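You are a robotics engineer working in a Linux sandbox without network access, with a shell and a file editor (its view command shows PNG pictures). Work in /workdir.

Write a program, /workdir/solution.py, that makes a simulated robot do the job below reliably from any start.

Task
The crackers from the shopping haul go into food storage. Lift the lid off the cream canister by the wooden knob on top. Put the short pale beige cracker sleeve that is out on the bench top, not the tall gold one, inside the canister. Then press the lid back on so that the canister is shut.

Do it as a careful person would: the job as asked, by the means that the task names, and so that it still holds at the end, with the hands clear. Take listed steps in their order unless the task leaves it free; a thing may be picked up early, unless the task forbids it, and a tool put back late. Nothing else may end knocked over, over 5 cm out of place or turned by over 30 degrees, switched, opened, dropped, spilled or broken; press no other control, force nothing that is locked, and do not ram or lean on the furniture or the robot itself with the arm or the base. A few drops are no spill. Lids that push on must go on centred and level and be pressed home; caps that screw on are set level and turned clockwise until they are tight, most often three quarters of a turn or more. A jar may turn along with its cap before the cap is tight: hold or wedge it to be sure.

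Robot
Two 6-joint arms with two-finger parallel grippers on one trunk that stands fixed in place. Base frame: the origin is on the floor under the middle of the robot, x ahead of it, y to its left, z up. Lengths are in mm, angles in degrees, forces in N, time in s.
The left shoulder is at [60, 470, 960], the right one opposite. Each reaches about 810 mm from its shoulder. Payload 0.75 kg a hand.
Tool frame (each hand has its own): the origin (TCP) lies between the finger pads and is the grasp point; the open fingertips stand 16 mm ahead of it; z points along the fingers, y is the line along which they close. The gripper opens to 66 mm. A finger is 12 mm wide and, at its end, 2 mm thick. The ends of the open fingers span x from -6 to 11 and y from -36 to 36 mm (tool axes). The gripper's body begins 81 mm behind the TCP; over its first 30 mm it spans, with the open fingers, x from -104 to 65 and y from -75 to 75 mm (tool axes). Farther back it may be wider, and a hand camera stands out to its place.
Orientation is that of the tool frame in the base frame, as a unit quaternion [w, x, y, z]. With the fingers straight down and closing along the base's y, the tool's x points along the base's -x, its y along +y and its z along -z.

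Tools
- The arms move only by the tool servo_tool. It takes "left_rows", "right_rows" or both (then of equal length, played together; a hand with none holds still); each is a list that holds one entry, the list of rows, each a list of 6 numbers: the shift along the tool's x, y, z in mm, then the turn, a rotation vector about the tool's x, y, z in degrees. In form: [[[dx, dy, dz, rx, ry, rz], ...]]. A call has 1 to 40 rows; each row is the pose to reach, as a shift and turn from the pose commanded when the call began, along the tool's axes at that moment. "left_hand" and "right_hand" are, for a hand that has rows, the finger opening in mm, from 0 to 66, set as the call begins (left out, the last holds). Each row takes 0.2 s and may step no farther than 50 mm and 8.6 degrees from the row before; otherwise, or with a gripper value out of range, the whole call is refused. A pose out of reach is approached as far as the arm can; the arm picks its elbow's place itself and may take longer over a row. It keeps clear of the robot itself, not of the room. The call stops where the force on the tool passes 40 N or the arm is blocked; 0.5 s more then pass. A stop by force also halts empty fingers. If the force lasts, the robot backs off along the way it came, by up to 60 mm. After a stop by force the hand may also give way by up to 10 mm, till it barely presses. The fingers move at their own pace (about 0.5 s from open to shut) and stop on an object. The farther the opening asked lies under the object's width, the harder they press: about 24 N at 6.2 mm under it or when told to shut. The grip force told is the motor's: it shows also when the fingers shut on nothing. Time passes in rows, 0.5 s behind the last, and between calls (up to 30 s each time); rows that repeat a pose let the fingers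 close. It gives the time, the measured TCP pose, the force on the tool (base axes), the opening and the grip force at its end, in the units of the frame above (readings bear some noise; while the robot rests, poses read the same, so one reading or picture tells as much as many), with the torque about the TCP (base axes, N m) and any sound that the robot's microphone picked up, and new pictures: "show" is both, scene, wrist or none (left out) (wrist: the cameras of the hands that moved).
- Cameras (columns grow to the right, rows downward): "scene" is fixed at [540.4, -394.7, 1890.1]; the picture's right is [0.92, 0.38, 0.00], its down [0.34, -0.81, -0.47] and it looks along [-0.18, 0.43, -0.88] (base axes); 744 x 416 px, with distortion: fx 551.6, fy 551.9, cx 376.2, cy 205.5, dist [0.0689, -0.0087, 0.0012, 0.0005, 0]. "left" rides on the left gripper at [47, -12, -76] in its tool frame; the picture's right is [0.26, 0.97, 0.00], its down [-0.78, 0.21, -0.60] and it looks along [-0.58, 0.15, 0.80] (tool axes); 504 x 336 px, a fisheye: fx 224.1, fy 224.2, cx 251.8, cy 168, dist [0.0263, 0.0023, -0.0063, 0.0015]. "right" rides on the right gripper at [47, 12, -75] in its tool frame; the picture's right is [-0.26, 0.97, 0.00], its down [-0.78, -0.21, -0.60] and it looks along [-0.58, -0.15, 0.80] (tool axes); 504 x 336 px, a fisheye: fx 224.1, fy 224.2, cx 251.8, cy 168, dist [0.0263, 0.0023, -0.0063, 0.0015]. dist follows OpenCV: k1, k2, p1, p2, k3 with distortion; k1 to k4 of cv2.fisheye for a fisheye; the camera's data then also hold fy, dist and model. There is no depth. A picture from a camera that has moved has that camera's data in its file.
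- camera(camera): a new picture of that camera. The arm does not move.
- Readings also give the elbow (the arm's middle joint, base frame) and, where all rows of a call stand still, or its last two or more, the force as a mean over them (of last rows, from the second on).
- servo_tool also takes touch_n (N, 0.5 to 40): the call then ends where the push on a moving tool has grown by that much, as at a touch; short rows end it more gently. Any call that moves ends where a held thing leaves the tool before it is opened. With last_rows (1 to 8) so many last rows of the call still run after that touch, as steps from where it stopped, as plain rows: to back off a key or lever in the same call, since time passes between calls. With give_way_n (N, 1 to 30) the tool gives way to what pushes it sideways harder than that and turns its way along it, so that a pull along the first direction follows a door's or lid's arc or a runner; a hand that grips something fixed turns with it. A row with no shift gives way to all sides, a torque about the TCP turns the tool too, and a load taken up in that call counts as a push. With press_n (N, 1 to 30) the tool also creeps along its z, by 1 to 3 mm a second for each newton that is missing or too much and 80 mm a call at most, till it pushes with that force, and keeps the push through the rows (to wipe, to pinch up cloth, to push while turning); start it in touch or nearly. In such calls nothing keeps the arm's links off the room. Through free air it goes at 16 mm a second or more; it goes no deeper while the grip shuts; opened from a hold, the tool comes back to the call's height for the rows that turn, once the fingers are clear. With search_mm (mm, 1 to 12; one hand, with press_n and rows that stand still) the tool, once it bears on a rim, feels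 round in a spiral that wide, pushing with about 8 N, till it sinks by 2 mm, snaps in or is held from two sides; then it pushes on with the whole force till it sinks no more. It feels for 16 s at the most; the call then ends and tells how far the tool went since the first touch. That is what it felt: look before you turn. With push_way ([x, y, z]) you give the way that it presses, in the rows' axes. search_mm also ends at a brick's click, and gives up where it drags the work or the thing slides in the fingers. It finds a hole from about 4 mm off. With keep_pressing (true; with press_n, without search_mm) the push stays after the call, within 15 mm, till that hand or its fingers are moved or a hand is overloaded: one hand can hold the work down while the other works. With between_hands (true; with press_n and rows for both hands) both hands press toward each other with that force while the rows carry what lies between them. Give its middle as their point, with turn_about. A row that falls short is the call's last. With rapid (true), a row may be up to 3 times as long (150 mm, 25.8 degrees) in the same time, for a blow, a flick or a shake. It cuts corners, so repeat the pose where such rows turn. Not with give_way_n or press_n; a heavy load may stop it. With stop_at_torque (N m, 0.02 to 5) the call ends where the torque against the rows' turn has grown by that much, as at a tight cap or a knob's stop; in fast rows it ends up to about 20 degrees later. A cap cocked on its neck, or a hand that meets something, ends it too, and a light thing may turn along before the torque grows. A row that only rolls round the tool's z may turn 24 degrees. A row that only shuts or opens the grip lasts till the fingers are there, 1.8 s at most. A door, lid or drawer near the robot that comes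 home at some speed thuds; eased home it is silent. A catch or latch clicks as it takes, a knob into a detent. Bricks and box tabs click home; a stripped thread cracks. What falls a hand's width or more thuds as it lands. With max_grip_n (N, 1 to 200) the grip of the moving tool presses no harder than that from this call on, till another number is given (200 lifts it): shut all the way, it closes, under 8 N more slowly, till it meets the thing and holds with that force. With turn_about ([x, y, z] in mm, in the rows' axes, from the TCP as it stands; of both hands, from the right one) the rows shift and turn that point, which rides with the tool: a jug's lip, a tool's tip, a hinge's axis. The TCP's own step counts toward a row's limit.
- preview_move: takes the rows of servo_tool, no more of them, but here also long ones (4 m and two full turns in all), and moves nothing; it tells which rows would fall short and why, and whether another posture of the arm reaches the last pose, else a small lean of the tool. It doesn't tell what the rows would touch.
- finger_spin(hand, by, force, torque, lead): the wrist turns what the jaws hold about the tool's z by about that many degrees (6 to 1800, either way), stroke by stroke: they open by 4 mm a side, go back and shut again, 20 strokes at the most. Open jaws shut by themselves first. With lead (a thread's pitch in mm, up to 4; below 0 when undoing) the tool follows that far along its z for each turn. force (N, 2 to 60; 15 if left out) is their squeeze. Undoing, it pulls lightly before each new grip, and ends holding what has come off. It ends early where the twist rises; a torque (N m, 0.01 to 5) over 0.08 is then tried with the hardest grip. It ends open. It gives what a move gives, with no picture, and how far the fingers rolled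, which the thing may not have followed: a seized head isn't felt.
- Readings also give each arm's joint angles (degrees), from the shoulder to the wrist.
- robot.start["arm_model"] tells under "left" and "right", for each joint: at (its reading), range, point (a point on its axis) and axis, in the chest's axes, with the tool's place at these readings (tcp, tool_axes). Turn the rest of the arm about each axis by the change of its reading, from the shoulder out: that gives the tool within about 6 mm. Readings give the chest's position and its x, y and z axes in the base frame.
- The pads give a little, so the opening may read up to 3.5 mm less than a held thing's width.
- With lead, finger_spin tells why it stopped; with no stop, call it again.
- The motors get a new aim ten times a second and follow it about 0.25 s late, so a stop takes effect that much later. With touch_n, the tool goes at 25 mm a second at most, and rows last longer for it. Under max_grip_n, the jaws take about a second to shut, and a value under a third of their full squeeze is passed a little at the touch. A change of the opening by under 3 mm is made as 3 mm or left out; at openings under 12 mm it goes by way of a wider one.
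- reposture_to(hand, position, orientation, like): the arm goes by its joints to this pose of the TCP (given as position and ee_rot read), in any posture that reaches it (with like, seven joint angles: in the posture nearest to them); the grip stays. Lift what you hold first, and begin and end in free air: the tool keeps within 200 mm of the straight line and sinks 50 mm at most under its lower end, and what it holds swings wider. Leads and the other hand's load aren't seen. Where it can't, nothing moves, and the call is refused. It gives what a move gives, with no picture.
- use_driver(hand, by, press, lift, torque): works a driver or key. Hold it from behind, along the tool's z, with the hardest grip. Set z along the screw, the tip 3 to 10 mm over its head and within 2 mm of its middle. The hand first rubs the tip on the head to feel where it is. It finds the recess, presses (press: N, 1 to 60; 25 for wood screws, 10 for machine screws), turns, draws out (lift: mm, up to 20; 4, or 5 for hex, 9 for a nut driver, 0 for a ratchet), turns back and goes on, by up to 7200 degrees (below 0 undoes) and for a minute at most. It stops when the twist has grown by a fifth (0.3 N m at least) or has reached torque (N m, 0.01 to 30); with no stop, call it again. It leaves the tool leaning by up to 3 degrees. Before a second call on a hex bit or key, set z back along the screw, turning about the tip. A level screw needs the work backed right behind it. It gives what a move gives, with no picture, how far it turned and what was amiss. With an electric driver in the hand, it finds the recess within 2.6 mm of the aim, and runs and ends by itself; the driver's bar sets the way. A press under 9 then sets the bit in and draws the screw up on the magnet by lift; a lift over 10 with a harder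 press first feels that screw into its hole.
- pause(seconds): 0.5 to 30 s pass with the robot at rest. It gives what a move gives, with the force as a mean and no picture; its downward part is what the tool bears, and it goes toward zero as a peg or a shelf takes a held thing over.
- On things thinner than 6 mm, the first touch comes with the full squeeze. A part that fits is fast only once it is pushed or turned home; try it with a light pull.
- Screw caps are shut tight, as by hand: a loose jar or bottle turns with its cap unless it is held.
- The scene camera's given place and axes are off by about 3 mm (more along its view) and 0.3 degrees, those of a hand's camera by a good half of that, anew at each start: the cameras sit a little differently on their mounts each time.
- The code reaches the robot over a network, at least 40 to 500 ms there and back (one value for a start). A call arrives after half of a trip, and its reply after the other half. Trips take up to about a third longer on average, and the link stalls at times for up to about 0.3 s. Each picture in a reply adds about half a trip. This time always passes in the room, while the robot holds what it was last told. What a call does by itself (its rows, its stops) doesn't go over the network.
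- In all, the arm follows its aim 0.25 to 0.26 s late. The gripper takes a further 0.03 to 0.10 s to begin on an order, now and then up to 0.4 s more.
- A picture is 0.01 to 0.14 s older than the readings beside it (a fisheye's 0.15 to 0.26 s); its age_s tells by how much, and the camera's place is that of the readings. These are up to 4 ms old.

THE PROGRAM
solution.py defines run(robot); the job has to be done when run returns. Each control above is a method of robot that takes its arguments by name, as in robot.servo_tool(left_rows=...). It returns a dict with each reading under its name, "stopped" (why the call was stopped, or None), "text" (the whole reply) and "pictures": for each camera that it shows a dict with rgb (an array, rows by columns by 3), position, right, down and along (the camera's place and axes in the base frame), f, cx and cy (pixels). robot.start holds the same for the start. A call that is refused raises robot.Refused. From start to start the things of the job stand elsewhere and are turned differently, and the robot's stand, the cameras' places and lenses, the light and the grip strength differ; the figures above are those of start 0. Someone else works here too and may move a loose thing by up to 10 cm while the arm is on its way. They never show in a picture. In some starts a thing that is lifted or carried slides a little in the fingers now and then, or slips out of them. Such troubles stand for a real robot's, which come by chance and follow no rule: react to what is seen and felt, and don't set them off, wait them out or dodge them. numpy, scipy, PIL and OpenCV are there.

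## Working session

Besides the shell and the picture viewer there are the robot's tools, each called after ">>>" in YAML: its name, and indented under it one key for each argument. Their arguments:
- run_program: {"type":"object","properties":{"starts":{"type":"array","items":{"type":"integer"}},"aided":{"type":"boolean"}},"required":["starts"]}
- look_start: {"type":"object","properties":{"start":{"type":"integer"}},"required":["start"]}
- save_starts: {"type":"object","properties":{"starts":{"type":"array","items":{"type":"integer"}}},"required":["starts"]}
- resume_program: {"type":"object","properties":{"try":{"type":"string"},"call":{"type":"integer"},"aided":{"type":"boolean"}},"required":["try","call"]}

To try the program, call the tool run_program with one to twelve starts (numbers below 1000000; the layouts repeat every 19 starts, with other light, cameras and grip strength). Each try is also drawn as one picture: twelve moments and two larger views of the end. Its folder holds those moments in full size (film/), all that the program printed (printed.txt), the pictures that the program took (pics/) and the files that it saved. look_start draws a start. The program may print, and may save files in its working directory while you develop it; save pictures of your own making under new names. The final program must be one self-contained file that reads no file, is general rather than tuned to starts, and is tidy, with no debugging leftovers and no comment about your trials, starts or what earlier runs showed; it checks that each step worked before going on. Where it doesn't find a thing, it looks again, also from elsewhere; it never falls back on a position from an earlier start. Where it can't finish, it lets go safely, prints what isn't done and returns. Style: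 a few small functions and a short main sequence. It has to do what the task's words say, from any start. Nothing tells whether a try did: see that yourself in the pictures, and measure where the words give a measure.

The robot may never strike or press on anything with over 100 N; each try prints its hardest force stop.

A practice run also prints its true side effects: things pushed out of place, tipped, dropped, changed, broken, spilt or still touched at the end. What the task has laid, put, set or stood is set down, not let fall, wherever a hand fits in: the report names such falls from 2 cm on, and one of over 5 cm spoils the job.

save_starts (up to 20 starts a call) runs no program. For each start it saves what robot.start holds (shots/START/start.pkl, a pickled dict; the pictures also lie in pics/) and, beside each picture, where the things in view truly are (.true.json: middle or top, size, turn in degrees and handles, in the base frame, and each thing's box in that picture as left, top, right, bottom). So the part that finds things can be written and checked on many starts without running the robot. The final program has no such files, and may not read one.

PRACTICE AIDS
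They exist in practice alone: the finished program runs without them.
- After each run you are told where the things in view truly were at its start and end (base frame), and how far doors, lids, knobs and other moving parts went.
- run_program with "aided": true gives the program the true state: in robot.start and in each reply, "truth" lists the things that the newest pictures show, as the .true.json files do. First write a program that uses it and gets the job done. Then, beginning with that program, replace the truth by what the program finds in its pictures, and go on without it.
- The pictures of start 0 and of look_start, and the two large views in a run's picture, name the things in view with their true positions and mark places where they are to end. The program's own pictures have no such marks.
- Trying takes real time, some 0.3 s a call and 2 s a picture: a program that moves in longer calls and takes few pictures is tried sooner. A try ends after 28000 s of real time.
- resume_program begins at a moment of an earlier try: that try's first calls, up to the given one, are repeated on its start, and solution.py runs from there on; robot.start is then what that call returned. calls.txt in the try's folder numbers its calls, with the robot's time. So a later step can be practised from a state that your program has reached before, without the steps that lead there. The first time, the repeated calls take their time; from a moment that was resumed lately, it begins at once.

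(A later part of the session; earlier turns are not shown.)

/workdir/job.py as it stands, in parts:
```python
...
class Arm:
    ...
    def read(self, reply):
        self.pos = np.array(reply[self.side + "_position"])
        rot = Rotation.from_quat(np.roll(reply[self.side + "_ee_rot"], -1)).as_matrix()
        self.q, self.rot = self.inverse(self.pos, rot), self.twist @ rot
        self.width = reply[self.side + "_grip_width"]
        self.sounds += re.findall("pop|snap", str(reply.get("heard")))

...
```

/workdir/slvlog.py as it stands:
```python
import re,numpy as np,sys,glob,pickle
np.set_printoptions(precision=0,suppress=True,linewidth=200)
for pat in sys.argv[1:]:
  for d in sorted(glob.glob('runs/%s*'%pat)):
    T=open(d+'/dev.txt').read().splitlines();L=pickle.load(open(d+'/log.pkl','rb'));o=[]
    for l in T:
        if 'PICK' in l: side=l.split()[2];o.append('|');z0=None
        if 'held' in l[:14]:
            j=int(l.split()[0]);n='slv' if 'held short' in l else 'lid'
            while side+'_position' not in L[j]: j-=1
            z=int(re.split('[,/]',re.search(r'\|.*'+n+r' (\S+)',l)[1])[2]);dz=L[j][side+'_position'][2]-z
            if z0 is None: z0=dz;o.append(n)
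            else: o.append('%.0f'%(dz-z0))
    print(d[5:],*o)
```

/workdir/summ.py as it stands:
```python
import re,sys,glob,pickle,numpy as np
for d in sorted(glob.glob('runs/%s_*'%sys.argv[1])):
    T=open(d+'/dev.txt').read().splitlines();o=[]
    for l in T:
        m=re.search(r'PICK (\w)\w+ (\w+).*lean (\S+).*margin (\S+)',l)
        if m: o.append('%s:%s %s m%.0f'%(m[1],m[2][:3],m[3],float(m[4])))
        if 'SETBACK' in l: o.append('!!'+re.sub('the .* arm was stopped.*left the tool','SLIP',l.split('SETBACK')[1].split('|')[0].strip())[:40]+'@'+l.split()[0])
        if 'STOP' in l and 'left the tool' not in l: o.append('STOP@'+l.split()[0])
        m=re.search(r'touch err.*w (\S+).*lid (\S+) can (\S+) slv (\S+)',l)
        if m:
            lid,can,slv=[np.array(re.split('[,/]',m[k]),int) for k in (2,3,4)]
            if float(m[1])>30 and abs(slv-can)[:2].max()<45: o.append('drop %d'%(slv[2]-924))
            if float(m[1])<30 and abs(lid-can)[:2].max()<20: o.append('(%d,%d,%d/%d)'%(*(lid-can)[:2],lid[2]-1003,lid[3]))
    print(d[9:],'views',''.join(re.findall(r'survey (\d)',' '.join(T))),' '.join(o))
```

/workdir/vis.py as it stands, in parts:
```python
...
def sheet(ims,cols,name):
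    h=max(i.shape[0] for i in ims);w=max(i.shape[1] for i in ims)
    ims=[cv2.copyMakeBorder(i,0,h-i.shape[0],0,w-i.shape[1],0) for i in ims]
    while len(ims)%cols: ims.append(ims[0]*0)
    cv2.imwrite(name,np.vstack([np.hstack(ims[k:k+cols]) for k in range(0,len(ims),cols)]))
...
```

>>> run_program:
  starts: [57,58,59,60,61,62,63,64,65,66,67,68]
  aided: true

```text
start 57: the program ran to its end; ended at 528 s after 194 calls; force stops 0; side effects: none; picture: runs/023_start57/film.png
truly, at the start (base frame, mm): canister middle [501.0, -45.0, 927.0], turned -90.0 degrees; chicken cracker sleeve middle [481.0, 155.0, 920.0], turned -90.0 degrees; lid middle [501.0, -45.0, 1003.0], turned -90.0 degrees; butter cracker sleeve middle [491.0, 325.0, 959.0], turned -90.0 degrees
truly, at the end (base frame, mm): canister middle [499.0, -42.0, 927.0], turned -92.0 degrees; butter cracker sleeve middle [491.0, 325.0, 959.0], turned -90.0 degrees; lid middle [499.0, -42.0, 1003.0], turned -95.0 degrees
truly, parts that move: clip turns from 0 (shut) to 100 (open) degrees: 0 at the start, 0 to 0 on the way, 0 at the end; bench scale tare button slides from 0 (shut) to 2 (open) mm: -0 at the start, -0 to -0 on the way, -0 at the end; ink pad lid turns from 0 (shut) to 180 (open) degrees: -0 at the start, -0 to -0 on the way, -0 at the end; print key slides from 0 (shut) to 3 (open) mm: -0 at the start, -0 to -0 on the way, -0 at the end; right bench cupboard door turns from 0 (shut) to 108 (open) degrees: 0 at the start, 0 to 0 on the way, 0 at the end; cash key slides from 0 (shut) to 3 (open) mm: -0 at the start, -0 to -0 on the way, -0 at the end; total key slides from 0 (shut) to 3 (open) mm: -0 at the start, -0 to -0 on the way, -0 at the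 end; no sale key slides from 0 (shut) to 3 (open) mm: -0 at the start, -0 to -0 on the way, -0 at the end
Starting over: the right arm was stopped in row 15 (right hand): the held thing left the tool; the commanded pose is now the measured one

start 58: the program ran to its end; ended at 452 s after 160 calls; force stops 0; side effects: none; picture: runs/023_start58/film.png
truly, at the start (base frame, mm): canister middle [401.0, -45.0, 927.0], turned -90.0 degrees; chicken cracker sleeve middle [381.0, 155.0, 920.0], turned -90.0 degrees; lid middle [401.0, -45.0, 1003.0], turned -90.0 degrees; butter cracker sleeve middle [391.0, 325.0, 959.0], turned -90.0 degrees; large food tub lid middle [620.0, -410.0, 936.0], turned -87.0 degrees; large food tub middle [620.0, -410.0, 899.0], turned -87.0 degrees; clip middle [612.0, -265.0, 928.0], turned to 0.0 degrees (shut 0.0, open 100.0); ink pad lid middle [583.0, 175.0, 876.0], turned to -0.0 degrees (shut 0.0, open 180.0)
truly, at the end (base frame, mm): canister middle [416.0, -42.0, 927.0], turned -90.0 degrees; butter cracker sleeve middle [391.0, 325.0, 959.0], turned -90.0 degrees; lid middle [416.0, -42.0, 1003.0], turned -94.0 degrees; large food tub lid middle [620.0, -410.0, 936.0], turned -87.0 degrees; coin middle [570.0, 290.0, 861.0], turned 60.0 degrees; clip middle [612.0, -265.0, 928.0], turned to 0.0 degrees (shut 0.0, open 100.0)
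truly, parts that move: clip turns from 0 (shut) to 100 (open) degrees: 0 at the start, 0 to 0 on the way, 0 at the end; ink pad lid turns from 0 (shut) to 180 (open) degrees: -0 at the start, -0 to -0 on the way, -0 at the end; bench scale tare button slides from 0 (shut) to 2 (open) mm: -0 at the start, -0 to -0 on the way, -0 at the end; cash key slides from 0 (shut) to 3 (open) mm: -0 at the start, -0 to -0 on the way, -0 at the end; total key slides from 0 (shut) to 3 (open) mm: -0 at the start, -0 to -0 on the way, -0 at the end; no sale key slides from 0 (shut) to 3 (open) mm: -0 at the start, -0 to -0 on the way, -0 at the end; print key slides from 0 (shut) to 3 (open) mm: -0 at the start, -0 to -0 on the way, -0 at the end

start 59: the program ran to its end; ended at 404 s after 160 calls; force stops 0; side effects: none; picture: runs/023_start59/film.png
truly, at the start (base frame, mm): canister middle [501.0, -45.0, 927.0], turned -90.0 degrees; chicken cracker sleeve middle [481.0, 155.0, 920.0], turned -90.0 degrees; lid middle [501.0, -45.0, 1003.0], turned -90.0 degrees; butter cracker sleeve middle [491.0, 325.0, 959.0], turned -90.0 degrees
truly, at the end (base frame, mm): canister middle [506.0, -42.0, 927.0], turned -91.0 degrees; butter cracker sleeve middle [491.0, 325.0, 959.0], turned -90.0 degrees; lid middle [506.0, -42.0, 1003.0], turned -91.0 degrees
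truly, parts that move: clip turns from 0 (shut) to 100 (open) degrees: 0 at the start, 0 to 0 on the way, 0 at the end; bench scale tare button slides from 0 (shut) to 2 (open) mm: -0 at the start, -0 to -0 on the way, -0 at the end; ink pad lid turns from 0 (shut) to 180 (open) degrees: -0 at the start, -0 to -0 on the way, -0 at the end; print key slides from 0 (shut) to 3 (open) mm: -0 at the start, -0 to -0 on the way, -0 at the end; clip turns from 0 (shut) to 100 (open) degrees: 0 at the start, 0 to 0 on the way, 0 at the end; clip turns from 0 (shut) to 100 (open) degrees: 0 at the start, 0 to 0 on the way, 0 at the end; right bench cupboard door turns from 0 (shut) to 108 (open) degrees: 0 at the start, 0 to 0 on the way, 0 at the end; cash key slides from 0 (shut) to 3 (open) mm: -0 at the start, -0 to -0 on the way, -0 at the end

start 60: the program ran to its end; ended at 546 s after 184 calls; force stops 0; side effects: none; picture: runs/023_start60/film.png
truly, at the start (base frame, mm): canister middle [551.0, -95.0, 927.0], turned -90.0 degrees; chicken cracker sleeve middle [531.0, 105.0, 920.0], turned -90.0 degrees; lid middle [551.0, -95.0, 1003.0], turned -90.0 degrees; butter cracker sleeve middle [541.0, 275.0, 959.0], turned -90.0 degrees
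truly, at the end (base frame, mm): canister middle [551.0, -91.0, 927.0], turned -89.0 degrees; butter cracker sleeve middle [541.0, 275.0, 959.0], turned -90.0 degrees; lid middle [551.0, -91.0, 1003.0], turned -88.0 degrees
truly, parts that move: bench scale tare button slides from 0 (shut) to 2 (open) mm: -0 at the start, -0 to -0 on the way, -0 at the end; clip turns from 0 (shut) to 100 (open) degrees: 0 at the start, 0 to 0 on the way, 0 at the end; ink pad lid turns from 0 (shut) to 180 (open) degrees: -0 at the start, -0 to -0 on the way, -0 at the end; print key slides from 0 (shut) to 3 (open) mm: -0 at the start, -0 to -0 on the way, -0 at the end; right bench cupboard door turns from 0 (shut) to 108 (open) degrees: 0 at the start, 0 to 0 on the way, 0 at the end; cash key slides from 0 (shut) to 3 (open) mm: -0 at the start, -0 to -0 on the way, -0 at the end; total key slides from 0 (shut) to 3 (open) mm: -0 at the start, -0 to -0 on the way, -0 at the end; no sale key slides from 0 (shut) to 3 (open) mm: -0 at the start, -0 to -0 on the way, -0 at the end

start 61: the program ran to its end; ended at 394 s after 154 calls; force stops 0; side effects: none; picture: runs/023_start61/film.png
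truly, at the start (base frame, mm): canister middle [401.0, -95.0, 927.0], turned -90.0 degrees; chicken cracker sleeve middle [381.0, 105.0, 920.0], turned -90.0 degrees; lid middle [401.0, -95.0, 1003.0], turned -90.0 degrees; butter cracker sleeve middle [391.0, 275.0, 959.0], turned -90.0 degrees; flap middle [578.0, 706.0, 1072.0], turned to -0.0 degrees (shut 0.0, open 170.0); butter cracker box middle [578.0, 706.0, 966.0], turned 84.0 degrees; flap middle [668.0, 677.0, 1050.0], turned to -0.0 degrees (shut 0.0, open 170.0); cash drawer middle [417.0, 470.0, 749.0], slid to 0.0 (shut 0.0, open 270.0); bench scale tare button middle [564.0, -255.0, 879.0], slid to -0.0 (shut 0.0, open 2.0)
truly, at the end (base frame, mm): canister middle [399.0, -87.0, 927.0], turned -91.0 degrees; butter cracker sleeve middle [391.0, 275.0, 959.0], turned -90.0 degrees; lid middle [399.0, -87.0, 1003.0], turned -90.0 degrees; clip middle [612.0, -315.0, 928.0], turned to 0.0 degrees (shut 0.0, open 100.0); large food tub lid middle [620.0, -460.0, 936.0], turned -87.0 degrees; bench scale tare button middle [564.0, -255.0, 879.0], slid to -0.0 (shut 0.0, open 2.0)
truly, parts that move: flap turns from 0 (shut) to 170 (open) degrees: -0 at the start, -0 to -0 on the way, -0 at the end; flap turns from 0 (shut) to 170 (open) degrees: -0 at the start, -0 to -0 on the way, -0 at the end; cash drawer slides from 0 (shut) to 270 (open) mm: 0 at the start, 0 to 0 on the way, 0 at the end; bench scale tare button slides from 0 (shut) to 2 (open) mm: -0 at the start, -0 to -0 on the way, -0 at the end; flap turns from 0 (shut) to 170 (open) degrees: -0 at the start, -0 to -0 on the way, -0 at the end; clip turns from 0 (shut) to 100 (open) degrees: 0 at the start, 0 to 0 on the way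, 0 at the end; ink pad lid turns from 0 (shut) to 180 (open) degrees: -0 at the start, -0 to -0 on the way, -0 at the end; print key slides from 0 (shut) to 3 (open) mm: -0 at the start, -0 to -0 on the way, -0 at the end

start 62: the program ran to its end; ended at 395 s after 155 calls; force stops 0; side effects: none; picture: runs/023_start62/film.png
truly, at the start (base frame, mm): canister middle [451.0, -95.0, 927.0], turned -90.0 degrees; chicken cracker sleeve middle [431.0, 105.0, 920.0], turned -90.0 degrees; lid middle [451.0, -95.0, 1003.0], turned -90.0 degrees; butter cracker sleeve middle [441.0, 275.0, 959.0], turned -90.0 degrees; flap middle [628.0, 706.0, 1072.0], turned to -0.0 degrees (shut 0.0, open 170.0)
truly, at the end (base frame, mm): canister middle [453.0, -100.0, 927.0], turned -91.0 degrees; butter cracker sleeve middle [441.0, 275.0, 959.0], turned -90.0 degrees; lid middle [453.0, -100.0, 1003.0], turned -91.0 degrees
truly, parts that move: flap turns from 0 (shut) to 170 (open) degrees: -0 at the start, -0 to -0 on the way, -0 at the end; bench scale tare button slides from 0 (shut) to 2 (open) mm: -0 at the start, -0 to -0 on the way, -0 at the end; clip turns from 0 (shut) to 100 (open) degrees: 0 at the start, 0 to 0 on the way, 0 at the end; ink pad lid turns from 0 (shut) to 180 (open) degrees: -0 at the start, -0 to -0 on the way, -0 at the end; right bench cupboard door turns from 0 (shut) to 108 (open) degrees: 0 at the start, 0 to 0 on the way, 0 at the end; cash key slides from 0 (shut) to 3 (open) mm: -0 at the start, -0 to -0 on the way, -0 at the end; total key slides from 0 (shut) to 3 (open) mm: -0 at the start, -0 to -0 on the way, -0 at the end; no sale key slides from 0 (shut) to 3 (open) mm: -0 at the start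, -0 to -0 on the way, -0 at the end

start 63: the program ran to its end; ended at 389 s after 153 calls; force stops 0; side effects: none; picture: runs/023_start63/film.png
truly, at the start (base frame, mm): canister middle [401.0, -145.0, 927.0], turned -90.0 degrees; chicken cracker sleeve middle [381.0, 55.0, 920.0], turned -90.0 degrees; lid middle [401.0, -145.0, 1003.0], turned -90.0 degrees; butter cracker sleeve middle [391.0, 225.0, 959.0], turned -90.0 degrees; flap middle [578.0, 656.0, 1072.0], turned to -0.0 degrees (shut 0.0, open 170.0); butter cracker box middle [578.0, 656.0, 966.0], turned 84.0 degrees; flap middle [668.0, 627.0, 1050.0], turned to -0.0 degrees (shut 0.0, open 170.0); cash drawer middle [417.0, 420.0, 749.0], slid to 0.0 (shut 0.0, open 270.0)
truly, at the end (base frame, mm): canister middle [359.0, -156.0, 927.0], turned -102.0 degrees; butter cracker sleeve middle [391.0, 225.0, 959.0], turned -90.0 degrees; lid middle [359.0, -156.0, 1003.0], turned -92.0 degrees; clip middle [612.0, -365.0, 928.0], turned to 0.0 degrees (shut 0.0, open 100.0); flap middle [578.0, 656.0, 1072.0], turned to -0.0 degrees (shut 0.0, open 170.0); bench scale tare button middle [564.0, -305.0, 879.0], slid to -0.0 (shut 0.0, open 2.0); large food tub lid middle [620.0, -510.0, 936.0], turned -87.0 degrees
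truly, parts that move: flap turns from 0 (shut) to 170 (open) degrees: -0 at the start, -0 to -0 on the way, -0 at the end; flap turns from 0 (shut) to 170 (open) degrees: -0 at the start, -0 to -0 on the way, -0 at the end; cash drawer slides from 0 (shut) to 270 (open) mm: 0 at the start, 0 to 0 on the way, 0 at the end; flap turns from 0 (shut) to 170 (open) degrees: -0 at the start, -0 to -0 on the way, -0 at the end; bench scale tare button slides from 0 (shut) to 2 (open) mm: -0 at the start, -0 to -0 on the way, -0 at the end; clip turns from 0 (shut) to 100 (open) degrees: 0 at the start, 0 to 0 on the way, 0 at the end; ink pad lid turns from 0 (shut) to 180 (open) degrees: -0 at the start, -0 to -0 on the way, -0 at the end; cash key slides from 0 (shut) to 3 (open) mm: -0 at the start, -0 to -0 on the way, -0 at the end

start 64: the program ran to its end; ended at 437 s after 163 calls; force stops 0; side effects: none; picture: runs/023_start64/film.png
truly, at the start (base frame, mm): canister middle [501.0, -45.0, 927.0], turned -90.0 degrees; chicken cracker sleeve middle [481.0, 155.0, 920.0], turned -90.0 degrees; lid middle [501.0, -45.0, 1003.0], turned -90.0 degrees; butter cracker sleeve middle [491.0, 325.0, 959.0], turned -90.0 degrees
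truly, at the end (base frame, mm): canister middle [518.0, -43.0, 927.0], turned -88.0 degrees; butter cracker sleeve middle [491.0, 325.0, 959.0], turned -90.0 degrees
truly, parts that move: clip turns from 0 (shut) to 100 (open) degrees: 0 at the start, 0 to 0 on the way, 0 at the end; bench scale tare button slides from 0 (shut) to 2 (open) mm: -0 at the start, -0 to -0 on the way, -0 at the end; ink pad lid turns from 0 (shut) to 180 (open) degrees: -0 at the start, -0 to -0 on the way, -0 at the end; right bench cupboard door turns from 0 (shut) to 108 (open) degrees: 0 at the start, 0 to 0 on the way, 0 at the end; cash key slides from 0 (shut) to 3 (open) mm: -0 at the start, -0 to -0 on the way, -0 at the end; total key slides from 0 (shut) to 3 (open) mm: -0 at the start, -0 to -0 on the way, -0 at the end; no sale key slides from 0 (shut) to 3 (open) mm: -0 at the start, -0 to -0 on the way, -0 at the end; print key slides from 0 (shut) to 3 (open) mm: -0 at the start, -0 to -0 on the way, -0 at the end

start 65: the program ran to its end; ended at 411 s after 171 calls; force stops 0; side effects: none; picture: runs/023_start65/film.png
truly, at the start (base frame, mm): canister middle [451.0, -95.0, 927.0], turned -90.0 degrees; chicken cracker sleeve middle [431.0, 105.0, 920.0], turned -90.0 degrees; lid middle [451.0, -95.0, 1003.0], turned -90.0 degrees; butter cracker sleeve middle [441.0, 275.0, 959.0], turned -90.0 degrees; flap middle [628.0, 707.0, 1072.0], turned to -0.0 degrees (shut 0.0, open 170.0)
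truly, at the end (base frame, mm): canister middle [449.0, -82.0, 927.0], turned -94.0 degrees; butter cracker sleeve middle [441.0, 275.0, 959.0], turned -90.0 degrees; lid middle [449.0, -82.0, 1003.0], turned -92.0 degrees
truly, parts that move: flap turns from 0 (shut) to 170 (open) degrees: -0 at the start, -0 to -0 on the way, -0 at the end; bench scale tare button slides from 0 (shut) to 2 (open) mm: -0 at the start, -0 to -0 on the way, -0 at the end; clip turns from 0 (shut) to 100 (open) degrees: 0 at the start, 0 to 0 on the way, 0 at the end; ink pad lid turns from 0 (shut) to 180 (open) degrees: -0 at the start, -0 to -0 on the way, -0 at the end; print key slides from 0 (shut) to 3 (open) mm: -0 at the start, -0 to -0 on the way, -0 at the end; right bench cupboard door turns from 0 (shut) to 108 (open) degrees: 0 at the start, 0 to 0 on the way, 0 at the end; cash key slides from 0 (shut) to 3 (open) mm: -0 at the start, -0 to -0 on the way, -0 at the end; total key slides from 0 (shut) to 3 (open) mm: -0 at the start, -0 to -0 on the way, -0 at the end

start 66: the program ran to its end; ended at 346 s after 144 calls; force stops 0; side effects: sleeve chicken is still touched; picture: runs/023_start66/film.png
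truly, at the start (base frame, mm): canister middle [501.0, -45.0, 927.0], turned -90.0 degrees; chicken cracker sleeve middle [481.0, 155.0, 920.0], turned -90.0 degrees; lid middle [501.0, -45.0, 1003.0], turned -90.0 degrees; butter cracker sleeve middle [491.0, 325.0, 959.0], turned -90.0 degrees
truly, at the end (base frame, mm): canister middle [500.0, -45.0, 928.0], turned -90.0 degrees; chicken cracker sleeve middle [530.0, -69.0, 1055.0], turned -61.0 degrees; lid middle [504.0, -225.0, 882.0], turned -92.0 degrees; bench scale tare button middle [664.0, -205.0, 879.0], slid to -0.0 (shut 0.0, open 2.0); stock card middle [725.0, 40.0, 860.0], turned -93.0 degrees; clip middle [712.0, -265.0, 928.0], turned to 0.0 degrees (shut 0.0, open 100.0); bench scale middle [750.0, -150.0, 869.0], turned -90.0 degrees; butter cracker sleeve middle [491.0, 325.0, 959.0], turned -90.0 degrees; ink pad lid middle [683.0, 175.0, 876.0], turned to -0.0 degrees (shut 0.0, open 180.0); ink pad middle [684.0, 175.0, 865.0], turned -90.0 degrees; rubber stamp middle [835.0, 40.0, 899.0], turned -90.0 degrees; large food tub lid middle [720.0, -410.0, 936.0], turned -87.0 degrees; print key middle [939.0, -76.0, 947.0], slid to -0.0 (shut 0.0, open 3.0); coin middle [705.0, 265.0, 861.0], turned 110.0 degrees; large food tub middle [720.0, -410.0, 899.0], turned -87.0 degrees; coin middle [670.0, 290.0, 861.0], turned 60.0 degrees
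truly, parts that move: clip turns from 0 (shut) to 100 (open) degrees: 0 at the start, 0 to 0 on the way, 0 at the end; bench scale tare button slides from 0 (shut) to 2 (open) mm: -0 at the start, -0 to -0 on the way, -0 at the end; ink pad lid turns from 0 (shut) to 180 (open) degrees: -0 at the start, -0 to -0 on the way, -0 at the end; right bench cupboard door turns from 0 (shut) to 108 (open) degrees: 0 at the start, 0 to 0 on the way, 0 at the end; cash key slides from 0 (shut) to 3 (open) mm: -0 at the start, -0 to -0 on the way, -0 at the end; total key slides from 0 (shut) to 3 (open) mm: -0 at the start, -0 to -0 on the way, -0 at the end; no sale key slides from 0 (shut) to 3 (open) mm: -0 at the start, -0 to -0 on the way, -0 at the end; print key slides from 0 (shut) to 3 (open) mm: -0 at the start, -0 to -0 on the way, -0 at the end
Starting over: the canister is not where it was
Starting over: row 1 steps farther than a row can; nothing moved
Starting over: row 1 steps farther than a row can; nothing moved
Starting over: row 1 steps farther than a row can; nothing moved
Starting over: row 1 steps farther than a row can; nothing moved
Starting over: row 1 steps farther than a row can; nothing moved
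Starting over: row 1 steps farther than a row can; nothing moved
Not done: putting the sleeve in, pressing the lid on - row 1 steps farther than a row can; nothing moved
Starting over: row 1 steps farther than a row can; nothing moved
Starting over: row 1 steps farther than a row can; nothing moved
Starting over: row 1 steps farther than a row can; nothing moved
Starting over: row 1 steps farther than a row can; nothing moved
Starting over: row 1 steps farther than a row can; nothing moved
Starting over: row 1 steps farther than a row can; nothing moved
Starting over: row 1 steps farther than a row can; nothing moved
Starting over: row 1 steps farther than a row can; nothing moved

start 67: the program ran to its end; ended at 416 s after 157 calls; force stops 0; side effects: none; picture: runs/023_start67/film.png
truly, at the start (base frame, mm): canister middle [401.0, -145.0, 927.0], turned -90.0 degrees; chicken cracker sleeve middle [381.0, 55.0, 920.0], turned -90.0 degrees; lid middle [401.0, -145.0, 1003.0], turned -90.0 degrees; butter cracker sleeve middle [391.0, 225.0, 959.0], turned -90.0 degrees; flap middle [578.0, 657.0, 1072.0], turned to -0.0 degrees (shut 0.0, open 170.0); butter cracker box middle [578.0, 657.0, 966.0], turned 84.0 degrees; flap middle [668.0, 627.0, 1050.0], turned to -0.0 degrees (shut 0.0, open 170.0); bench scale tare button middle [564.0, -305.0, 879.0], slid to -0.0 (shut 0.0, open 2.0); clip middle [612.0, -365.0, 928.0], turned to 0.0 degrees (shut 0.0, open 100.0); cash drawer middle [417.0, 420.0, 749.0], slid to 0.0 (shut 0.0, open 270.0)
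truly, at the end (base frame, mm): canister middle [404.0, -148.0, 927.0], turned -90.0 degrees; butter cracker sleeve middle [391.0, 225.0, 959.0], turned -90.0 degrees; lid middle [404.0, -148.0, 1003.0], turned -92.0 degrees; flap middle [578.0, 657.0, 1072.0], turned to -0.0 degrees (shut 0.0, open 170.0); clip middle [612.0, -365.0, 928.0], turned to 0.0 degrees (shut 0.0, open 100.0); bench scale tare button middle [564.0, -305.0, 879.0], slid to -0.0 (shut 0.0, open 2.0); large food tub lid middle [620.0, -510.0, 936.0], turned -87.0 degrees
truly, parts that move: flap turns from 0 (shut) to 170 (open) degrees: -0 at the start, -0 to -0 on the way, -0 at the end; flap turns from 0 (shut) to 170 (open) degrees: -0 at the start, -0 to -0 on the way, -0 at the end; bench scale tare button slides from 0 (shut) to 2 (open) mm: -0 at the start, -0 to -0 on the way, -0 at the end; clip turns from 0 (shut) to 100 (open) degrees: 0 at the start, 0 to 0 on the way, 0 at the end; cash drawer slides from 0 (shut) to 270 (open) mm: 0 at the start, 0 to 0 on the way, 0 at the end; flap turns from 0 (shut) to 170 (open) degrees: -0 at the start, -0 to -0 on the way, -0 at the end; ink pad lid turns from 0 (shut) to 180 (open) degrees: -0 at the start, -0 to -0 on the way, -0 at the end; right bench cupboard door turns from 0 (shut) to 108 (open) degrees: 0 at the start, 0 to 0 on the way, 0 at the end

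start 68: the program ran to its end; ended at 368 s after 148 calls; force stops 0; side effects: none; picture: runs/023_start68/film.png
truly, at the start (base frame, mm): canister middle [401.0, -145.0, 927.0], turned -90.0 degrees; chicken cracker sleeve middle [381.0, 55.0, 920.0], turned -90.0 degrees; lid middle [401.0, -145.0, 1003.0], turned -90.0 degrees; butter cracker sleeve middle [391.0, 225.0, 959.0], turned -90.0 degrees; flap middle [578.0, 657.0, 1072.0], turned to -0.0 degrees (shut 0.0, open 170.0); butter cracker box middle [578.0, 657.0, 966.0], turned 84.0 degrees; flap middle [668.0, 627.0, 1050.0], turned to -0.0 degrees (shut 0.0, open 170.0); bench scale tare button middle [564.0, -305.0, 879.0], slid to -0.0 (shut 0.0, open 2.0); clip middle [612.0, -365.0, 928.0], turned to 0.0 degrees (shut 0.0, open 100.0); cash drawer middle [417.0, 420.0, 749.0], slid to 0.0 (shut 0.0, open 270.0)
truly, at the end (base frame, mm): canister middle [409.0, -156.0, 927.0], turned -87.0 degrees; butter cracker sleeve middle [391.0, 225.0, 959.0], turned -90.0 degrees; lid middle [409.0, -155.0, 1002.0], turned -89.0 degrees; flap middle [578.0, 657.0, 1072.0], turned to -0.0 degrees (shut 0.0, open 170.0); clip middle [612.0, -365.0, 928.0], turned to 0.0 degrees (shut 0.0, open 100.0); bench scale tare button middle [564.0, -305.0, 879.0], slid to -0.0 (shut 0.0, open 2.0); large food tub lid middle [620.0, -510.0, 936.0], turned -87.0 degrees
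truly, parts that move: flap turns from 0 (shut) to 170 (open) degrees: -0 at the start, -0 to -0 on the way, -0 at the end; flap turns from 0 (shut) to 170 (open) degrees: -0 at the start, -0 to -0 on the way, -0 at the end; bench scale tare button slides from 0 (shut) to 2 (open) mm: -0 at the start, -0 to -0 on the way, -0 at the end; clip turns from 0 (shut) to 100 (open) degrees: 0 at the start, 0 to 0 on the way, 0 at the end; cash drawer slides from 0 (shut) to 270 (open) mm: 0 at the start, 0 to 0 on the way, 0 at the end; flap turns from 0 (shut) to 170 (open) degrees: -0 at the start, -0 to -0 on the way, -0 at the end; ink pad lid turns from 0 (shut) to 180 (open) degrees: -0 at the start, -0 to -0 on the way, -0 at the end; right bench cupboard door turns from 0 (shut) to 108 (open) degrees: 0 at the start, 0 to 0 on the way, 0 at the end
```

```bash
cd /workdir && python summ.py 023 | cut -c1-330; python slvlog.py 023; sed -n '/PICK right short/,$p' runs/023_start66/dev.txt | cut -c1-200; echo; cut -c1-200 runs/023_start63/dev.txt | sed -n '1,12p'; tail -8 runs/023_start64/dev.txt | cut -c1-200
```

```text
start57 views 33333333 r:lid 40+0 m22 l:sho 30+0 m22 r:sho 37+22 m22 drop 9 r:lid 40+0 m22 !!SLIP; the commanded pose is now the meas@136 r:lid 40+0 m22 (-1,1,2/1) (0,0,0/1)
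start58 views 3333333 r:lid 32+0 m22 l:sho 30+0 m22 r:sho 30+22 m22 drop 8 r:lid 32+0 m22 (0,0,2/0) (0,0,0/0)
start59 views 3333333 r:lid 40+0 m22 l:sho 37+0 m22 r:sho 37+22 m18 drop 23 r:lid 40+0 m22 (1,0,5/0) (0,0,0/0)
start60 views 3333337 r:lid 40+0 m22 l:sho 37+0 m22 r:sho 60+0 m7 drop 30 r:lid 40+0 m22 (2,-2,10/4) (-1,1,37/4) (0,1,4/1) (0,0,0/0)
start61 views 3333333 r:lid 32+0 m22 l:sho 30+0 m22 r:sho 30+12 m18 drop 10 r:lid 32+0 m22 (1,0,3/0) (0,0,0/0)
start62 views 3333333 r:lid 32+0 m22 l:sho 30+0 m22 r:sho 30+22 m20 drop 13 r:lid 32+0 m22 (0,1,6/0) (0,0,0/0)
start63 views 3333333 r:lid 32+0 m22 l:sho 37+0 m22 r:sho 30+12 m22 drop 16 r:lid 32+0 m22 (0,0,4/2) (0,0,0/1)
start64 views 3333333 r:lid 40+0 m22 l:sho 30+0 m22 r:sho 37+22 m12 drop 16 r:lid 40+0 m21 (1,1,7/0) (0,-1,1/1) (0,0,0/0)
start65 views 3333333 r:lid 32+0 m22 l:sho 30+0 m22 r:sho 30+22 m22 drop 16 r:lid 32+0 m22 (1,-1,7/6) (1,-1,37/6) (0,-1,12/3) (-2,-1,39/2) (-1,-1,4/1) (0,0,0/1)
start66 views 33333 r:lid 40+0 m22 l:sho 37+0 m22 r:sho 44+12 m19 !!the canister is not where it was@91 r:sho 44+12 m20 drop 131
start67 views 3333333 r:lid 32+0 m22 l:sho 30+0 m22 r:sho 30+12 m22 drop 8 r:lid 32+0 m22 (0,0,1/0) (0,0,0/0)
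start68 views 3333333 r:lid 32+0 m22 l:sho 30+0 m22 r:sho 30+12 m22 drop 11 r:lid 32+0 m22 (0,0,2/0) (0,0,0/0)
023_start57 | lid -2 | slv 0 | slv -7 2 9 | lid | lid 2 3 1 2
023_start58 | lid 1 | slv -1 | slv -3 -3 4 | lid 6 5 6 6
023_start59 | lid 2 | slv 0 | slv -2 -3 -1 | lid -2 -1 -2 -3
023_start60 | lid -3 | slv -2 | slv 0 -1 -3 | lid 1 2 3 3 3 3
023_start61 | lid 2 | slv 0 | slv -2 -2 0 | lid -1 -2 -2 -2
023_start62 | lid 1 | slv 0 | slv -4 -5 -1 | lid -1 -0 -0 -0
023_start63 | lid -2 | slv 1 | slv 4 4 -0 | lid 3 1 1 2
023_start64 | lid 0 | slv -0 | slv -1 -4 -2 | lid -1 -2 -0 -1
023_start65 | lid -3 | slv 0 | slv -1 -1 1 | lid 2 2 2 1 1 1 1 1
023_start66 | lid -2 | slv -0 | slv 1 0 | slv 1 -1 -3
023_start67 | lid 3 | slv 0 | slv -3 -3 -0 | lid -2 -1 -1 -0
023_start68 | lid 3 | slv -0 | slv -2 -2 -2 | lid -1 1 0 1
 72 PICK right short sleeve az 29 lean 44+12 swing 0 margin 18.7 goal [509.8 -45.3 860. ]  | lid 504,-225,882/0 can 500,-45,927/0 slv 427,64,920/0
 75    see short sleeve [439.5  71.2 861.4] r[-4.4 -3.8 34. ] 1.00/1.00 tcp [ 338.    23.6 1129. ] q2 64  | lid 504,-225,882/0 can 500,-45,927/0 slv 427,64,920/0
 78    see short sleeve [414.8  77.3 861.4] r[-0.   0.2 33.4] 0.94/1.00 tcp [ 416.6   84.9 1007.1] q2 56  | lid 504,-225,882/0 can 500,-45,927/0 slv 427,64,920/0
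 80    see short sleeve [414.7  78.5 858.6] r[-0.1  0.4 34.2] 0.95/1.00 tcp [ 416.2   78.3 1012.9] q2 57  | lid 504,-225,882/0 can 500,-45,927/0 slv 427,64,920/0
 82    see short sleeve [419.4  75.8 859.5] r[ 0.  -0.1 33.8] 0.97/0.90 tcp [416.1  79.  963.9] q2 48  | lid 504,-225,882/0 can 500,-45,927/0 slv 427,64,920/0
 84    see short sleeve [418.6  76.1 858.9] r[-0.  -0.1 33. ] 0.98/0.90 tcp [420.1  75.  965.7] q2 50  | lid 504,-225,882/0 can 500,-45,927/0 slv 427,64,920/0
 86    held short sleeve [416.1  77.1 859.6] r[ 0.3  0.3 33.9] 1.00/0.62 in hand [-75.   -2.   74.6] w 43.3  | lid 504,-225,882/0 can 500,-45,927/0 slv 425,65,920/0
 89    held short sleeve [ 415.8   75.9 1018.5] r[  3.4 -10.6  33.1] 1.00/0.64 in hand [-75.8  -1.4  73.9] w 43.3  | lid 504,-225,882/0 can 500,-45,927/0 slv 415,58,1076/11
 91    held short sleeve [ 535.3  -47.3 1022.1] r[  3.7 -11.6  32.4] 0.94/0.63 in hand [-73.4  -0.4  74.7] w 43.3  | lid 504,-225,882/0 can 500,-45,927/0 slv 531,-64,1079/12
 91 SETBACK the canister is not where it was  | lid 504,-225,882/0 can 500,-45,927/0 slv 531,-64,1079/12
 92    touch err [-4.3  2.4 -0.3] w 43.3 ['pop']  | lid 504,-225,882/0 can 500,-45,927/0 slv 411,61,1076/11
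 93    touch err [0.5 1.5 2.8] w 43.3 ['pop']  | lid 504,-225,882/0 can 500,-45,927/0 slv 415,61,971/12
 94    touch err [-0.3 -1.2  0.3] w 43.3 ['pop']  | lid 504,-225,882/0 can 500,-45,927/0 slv 424,64,920/0
 95    touch err [-1.4 -0.8  0. ] w 43.3 ['pop']  | lid 504,-225,882/0 can 500,-45,927/0 slv 425,63,920/0
106 survey 3 views 4.1s lid [ 519 -227  860] 0.94; short [436  64 860] 0.95; tall  [503 328 860] 0.92; canis [510 -45 860] 0.96  | lid 504,-225,882/0 can 500,-45,927/0 slv 425,63,920/0
106 PICK right short sleeve az 30 lean 44+12 swing 0 margin 19.9 goal [510.1 -45.1 860. ]  | lid 504,-225,882/0 can 500,-45,927/0 slv 425,63,920/0
109    see short sleeve [436.8  69.1 863.1] r[-4.  -4.  32.1] 0.93/1.00 tcp [ 339.    16.4 1132.8] q2 65  | lid 504,-225,882/0 can 500,-45,927/0 slv 425,63,920/0
113    see short sleeve [412.2  76.  862.1] r[  -0.4   -0.2 -146.5] 0.88/1.00 tcp [ 413.1   84.3 1013.3] q2 56  | lid 504,-225,882/0 can 500,-45,927/0 slv 425,63,920/0
115    see short sleeve [412.5  77.7 858.5] r[-0.   0.3 34.6] 0.88/1.00 tcp [ 412.2   76.7 1012.9] q2 58  | lid 504,-225,882/0 can 500,-45,927/0 slv 425,63,920/0
117    see short sleeve [417.   74.9 859.6] r[   0.1    0.  -146.1] 0.99/0.95 tcp [414.5  77.6 965.6] q2 50  | lid 504,-225,882/0 can 500,-45,927/0 slv 425,63,920/0
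119    see short sleeve [416.5  75.2 859. ] r[   0.1   -0.  -146.8] 1.00/0.92 tcp [415.5  74.4 964.5] q2 51  | lid 504,-225,882/0 can 500,-45,927/0 slv 425,63,920/0
121    held short sleeve [414.8  75.5 860.1] r[  -0.6    0.  -146. ] 1.00/0.63 in hand [-72.9  -1.3  75.5] w 43.3  | lid 504,-225,882/0 can 500,-45,927/0 slv 424,64,920/0
124    held short sleeve [ 424.1   74.2 1021.6] r[  20.4    3.4 -145.9] 1.00/0.64 in hand [-68.1   2.2  79.8] w 43.3  | lid 504,-225,882/0 can 500,-45,927/0 slv 415,55,1077/12
126    held short sleeve [ 542.4  -48.  1023.1] r[  20.9    2.1 -145.7] 0.95/0.63 in hand [-67.7   4.4  79.7] w 43.3  | lid 504,-225,882/0 can 500,-45,927/0 slv 531,-64,1080/13
126    see canister [528.9 -75.7 858.9] r[-0. -0.  0.] 0.71/0.29 tcp [ 516.6  -59.5 1123.9] q2 60  | lid 504,-225,882/0 can 500,-45,927/0 slv 531,-64,1080/13
129    held short sleeve [ 549.1  -85.5 1001. ] r[  19.6  -11.5 -154.2] 0.77/0.68 in hand [-63.   24.4  74.3] w 43.3  | lid 504,-225,882/0 can 500,-46,928/0 slv 527,-85,1055/1
130    touch err [ 8.1 -4.1 69.5] w 43.4 ['pop']  | lid 504,-225,882/0 can 500,-45,928/0 slv 531,-70,1055/0
130 end  | lid 504,-225,882/0 can 500,-45,928/0 slv 531,-70,1055/0

  9 survey 3 views 5.2s lid [ 405 -148  981] 0.84; tall  [397 222 860] 1.00; short [389  47 860] 0.98; canis [ 405 -148  860] 0.00  | lid 401,-145,1003/0 can 401,-145,927/0 slv 381,55,920/0
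  9 PICK right lid az 65 lean 32+0 swing 0 margin 22.0 goal [ 406.2 -333.4  860. ]  | lid 401,-145,1003/0 can 401,-145,927/0 slv 381,55,920/0
 12    see lid [ 409.  -144.   981.8] r[-0.3 -1.5  0. ] 0.98/1.00 tcp [ 373.3 -211.4 1129.4] q2 80  | lid 401,-145,1003/0 can 401,-145,927/0 slv 381,55,920/0
 16    see lid [ 401.  -141.2  982.6] r[ 0.5 -0.1  0. ] 1.00/0.87 tcp [ 401.1 -147.4 1069.8] q2 80  | lid 401,-145,1003/0 can 401,-145,927/0 slv 381,55,920/0
 19    see lid [ 400.6 -142.8  982.6] r[-0.3 -0.4  0. ] 1.00/0.81 tcp [ 397.5 -146.5 1023.6] q2 88  | lid 401,-145,1003/0 can 401,-145,927/0 slv 381,55,920/0
 21    held lid [ 400.7 -142.8  982.6] r[0.  0.4 0. ] 1.00/0.45 in hand [-17.4   1.9  36.9] w 20.2  | lid 401,-145,1003/0 can 401,-145,927/0 slv 381,55,920/0
 25    held lid [ 400.7 -326.1  877.1] r[-0.4 -1.4 -0.5] 1.00/0.45 in hand [-17.7   3.4  37.3] w 19.8  | lid 402,-322,900/3 can 401,-146,927/0 slv 381,55,920/0
 26    touch err [0.6 2.4 1.9] w 19.8 ['pop']  | lid 403,-321,882/0 can 401,-146,927/0 slv 381,55,920/0
 37 survey 3 views 5.7s lid [ 407 -332  860] 0.81; tall  [397 222 860] 0.97; short [389  47 860] 0.98; canis [ 408 -149  860] 0.95  | lid 403,-321,882/0 can 401,-146,927/0 slv 381,55,920/0
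 42 survey 3 views 5.8s lid [ 407 -333  860] 0.80; tall  [396 222 860] 0.95; short [389  47 860] 0.98; canis [ 408 -149  860] 0.95  | lid 403,-321,882/0 can 401,-146,927/0 slv 381,55,920/0
 42 PICK left short sleeve az 0 lean 37+0 swing 0 margin 22.0 goal [347.1 -36.3 860. ]  | lid 403,-321,882/0 can 401,-146,927/0 slv 381,55,920/0
 45    see short sleeve [376.6  51.2 849. ] r[-0.5  1.3  0.2] 1.00/1.00 tcp [ 318.3   46.1 1126.4] q2 48  | lid 403,-321,882/0 can 401,-146,927/0 slv 381,55,920/0
147    settle err [-0.6 -0.8  0.3] w 18.5 ['pop']  | lid 514,-45,1024/0 can 514,-45,927/0 slv 532,-39,924/0
148    settle err [ 0.3 -0.7 -0.1] w 18.5 ['pop']  | lid 515,-45,1023/0 can 514,-45,927/0 slv 532,-39,924/0
149    touch err [0.7 0.2 3.2] w 18.5 []  | lid 515,-44,1010/0 can 514,-45,927/0 slv 533,-38,924/0
150    held lid [514.3 -40.6 980.2] r[ 0.1  0.  -0.3] 1.00/0.45 in hand [-25.    0.   35.7] w 18.5  | lid 515,-44,1010/0 can 514,-45,927/0 slv 533,-38,924/0
151    touch err [ 0.6 -0.1  5.7] w 18.5 []  | lid 515,-45,1004/1 can 515,-44,927/0 slv 533,-38,924/0
152    touch err [1.9 2.4 9.2] w 18.5 ['snap']  | lid 517,-43,1003/0 can 517,-43,927/0 slv 535,-36,924/0
163 survey 3 views 4.3s lid [521 -48 981] 0.88; short [535 -47 860] 0.98; tall  [491 319 860] 0.88; canis [521 -48 860] 0.00  | lid 518,-43,1003/0 can 518,-43,927/0 slv 536,-37,924/0
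163 end  | lid 518,-43,1003/0 can 518,-43,927/0 slv 536,-37,924/0
```

View /workdir/runs/023_start66/film.png

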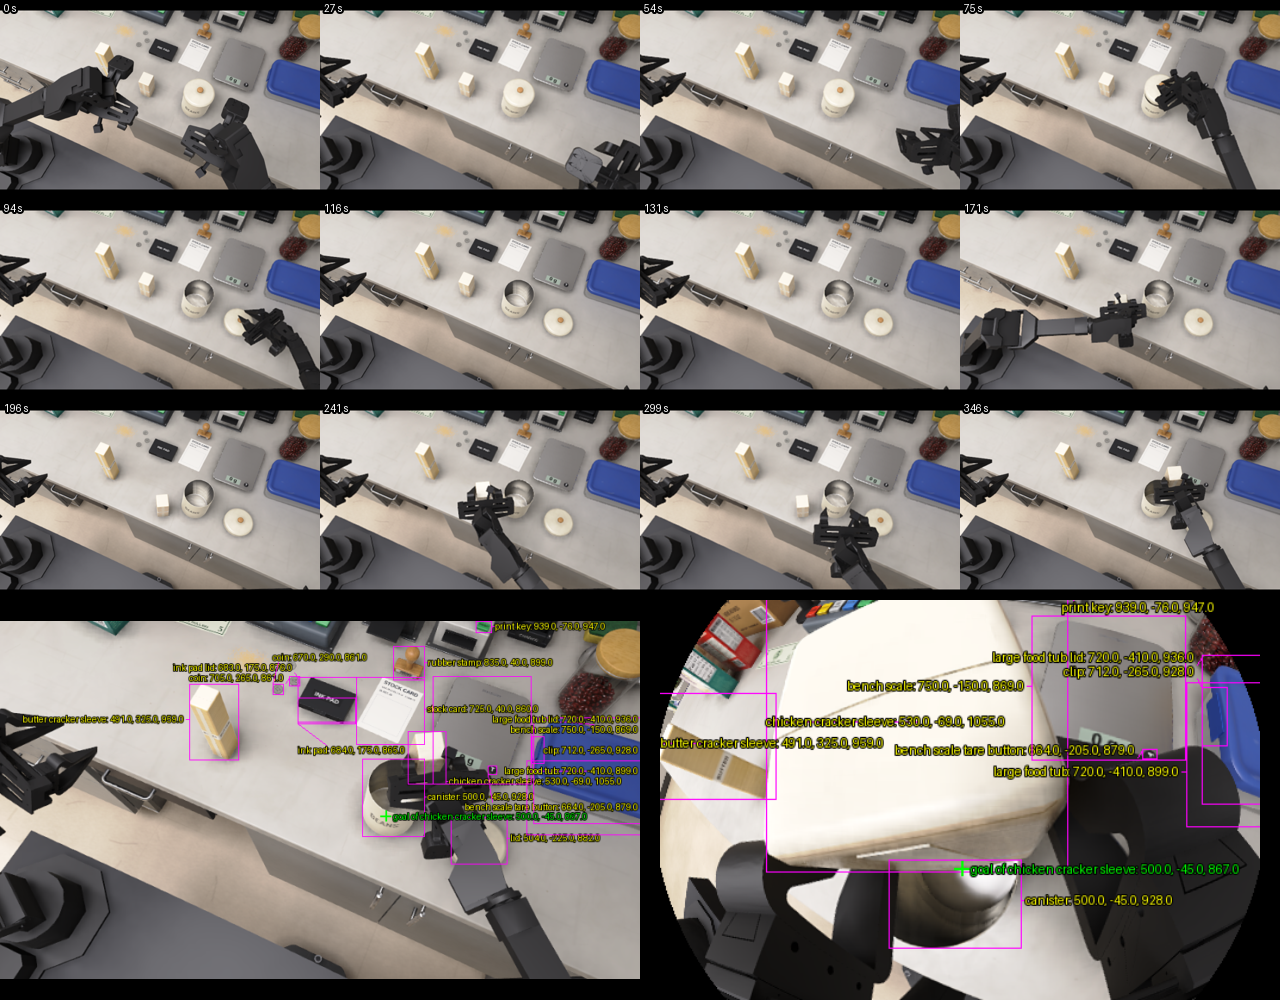

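```bash
cd /workdir && python - <<'E'
import pickle,cv2,numpy as np
from vis import sheet
ims=[]
for d,idx in (('023_start66',(89,91)),('023_start59',None),('023_start60',None),('023_start63',None),('023_start58',None)):
    L=pickle.load(open(f'runs/{d}/log.pkl','rb'));ev=pickle.load(open(f'runs/{d}/ev.pkl','rb'))
    if idx is None:
        T=open(f'runs/{d}/dev.txt').read().splitlines()
        k=[i for i,l in enumerate(T) if 'see canister' in l][0];idx=(int(T[k].split()[0]),);print(d,T[k][:100])
    for i in idx:
        im=L[i]['pictures']['right']['rgb'][:,:,::-1].copy()
        m=[e for e in ev if e[0]==i and e[1]=='view'][0][4]
        im[~m]=im[~m]//2+np.uint8([0,0,100]);cv2.putText(im,f'{d} {i}',(5,20),0,.6,(0,0,255),2);ims.append(im)
sheet(ims,3,'view/a.png')
E
grep -h "see canister" runs/02[13]_*/dev.txt | awk '{print $0}' | grep -o " [01]\.[0-9]*/[01]\.[0-9]* " | sort -t/ -k2 | head -30 | tr -d '\n'; echo; sed -n '/PICK right short/,/survey/p' runs/023_start63/dev.txt | cut -c1-200
```

```text
023_start59  94    see canister [504.1 -43.8 863.4] r[-0.1 -0.1 -0. ] 0.85/0.66 tcp [ 569.   -38.6 1126.5] q2 41
023_start60  88    see canister [550.4 -94.2 863.1] r[0. 0. 0.] 0.95/0.74 tcp [ 579.1  -51.1 1127.3] q2 38  | li
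023_start63  92    see canister [ 394.3 -138.4  865.1] r[-0. -0. -0.] 1.00/0.44 tcp [ 302.9  -52.9 1141.8] q2 56
023_start58  95    see canister [409.1 -54.2 853.8] r[ 0.1  0.  -0. ] 0.98/0.50 tcp [ 303.5 -207.4 1121.4] q2 10
 0.71/0.29  1.00/0.40  1.00/0.44  1.00/0.45  0.93/0.47  0.98/0.50  1.00/0.59  0.95/0.61  0.85/0.66  0.94/0.66  1.00/0.66  0.98/0.68  0.99/0.68  0.89/0.69  0.82/0.70  0.97/0.70  0.87/0.71  1.00/0.72  0.95/0.74  0.88/0.75  0.90/0.75  0.92/0.76  0.99/0.76  1.00/0.76  0.99/0.77  0.92/0.78  0.98/0.78  1.00/0.78  1.00/0.78  1.00/0.78 
 71 PICK right short sleeve az -1 lean 30+12 swing 0 margin 22.0 goal [ 407.5 -149.9  860. ]  | lid 403,-321,882/0 can 401,-146,927/0 slv 348,-27,920/0
 74    see short sleeve [354.6  -5.6 864.4] r[ 2.6 -2.5 -0. ] 1.00/1.00 tcp [ 262.2  -23.7 1131.5] q2 48  | lid 403,-321,882/0 can 401,-146,927/0 slv 348,-27,920/0
 78    see short sleeve [338.  -18.2 864.5] r[-0.   0.   0.5] 0.96/1.00 tcp [ 341.9  -16.4 1011.6] q2 66  | lid 403,-321,882/0 can 401,-146,927/0 slv 348,-27,920/0
 81    see short sleeve [337.9 -18.1 864.7] r[-0.   0.   0.6] 0.98/1.00 tcp [ 337.4  -17.9 1016.8] q2 67  | lid 403,-321,882/0 can 401,-146,927/0 slv 348,-27,920/0
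 83    see short sleeve [341.3 -19.4 863.2] r[-0.  -0.  -0.2] 0.98/0.95 tcp [338.5 -18.3 974.2] q2 66  | lid 403,-321,882/0 can 401,-146,927/0 slv 348,-27,920/0
 85    see short sleeve [341.3 -19.1 862.8] r[-0.1 -0.   0.4] 1.00/0.90 tcp [341.  -19.6 969.9] q2 66  | lid 403,-321,882/0 can 401,-146,927/0 slv 348,-27,920/0
 87    held short sleeve [345.1 -19.8 850.8] r[-0.5 -0.1 -0.6] 0.72/0.50 in hand [-55.8  -1.2 105.8] w 43.2  | lid 403,-321,882/0 can 401,-146,927/0 slv 347,-31,921/1
 90    held short sleeve [ 357.2  -14.5 1029.8] r[  3.  -22.3   1.4] 0.67/0.84 in hand [-39.1  -5.2 113.7] w 43.2  | lid 403,-321,882/0 can 401,-146,927/0 slv 327,-31,1087/12
 92    held short sleeve [ 356.7  -45.3 1034.1] r[  4.4 -26.2   1.5] 0.69/0.88 in hand [-31.6  -8.5 116.2] w 43.2  | lid 403,-321,882/0 can 401,-146,927/0 slv 320,-65,1088/11
 92    see canister [ 394.3 -138.4  865.1] r[-0. -0. -0.] 1.00/0.44 tcp [ 302.9  -52.9 1141.8] q2 56  | lid 403,-321,882/0 can 401,-146,927/0 slv 320,-65,1088/11
 95    held short sleeve [ 398.1 -139.1  948.5] r[  6.6 -16.2   2.6] 0.68/0.66 in hand [-22.6  -7.7 107.5] w 43.5  | lid 403,-321,882/0 can 347,-160,927/0 slv 356,-158,1004/16
 96    touch err [-0.9  0.6  1.1] w 43.5 ['pop']  | lid 403,-321,882/0 can 358,-157,927/0 slv 363,-157,940/16
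106 survey 3 views 5.1s lid [ 405 -333  860] 0.82; tall  [396 222 860] 0.97; short [ 347 -165  860] 0.98; canis [ 364 -161  860] 0.93  | lid 403,-321,882/0 can 358,-157,927/0 slv 340,-157,924/0
```

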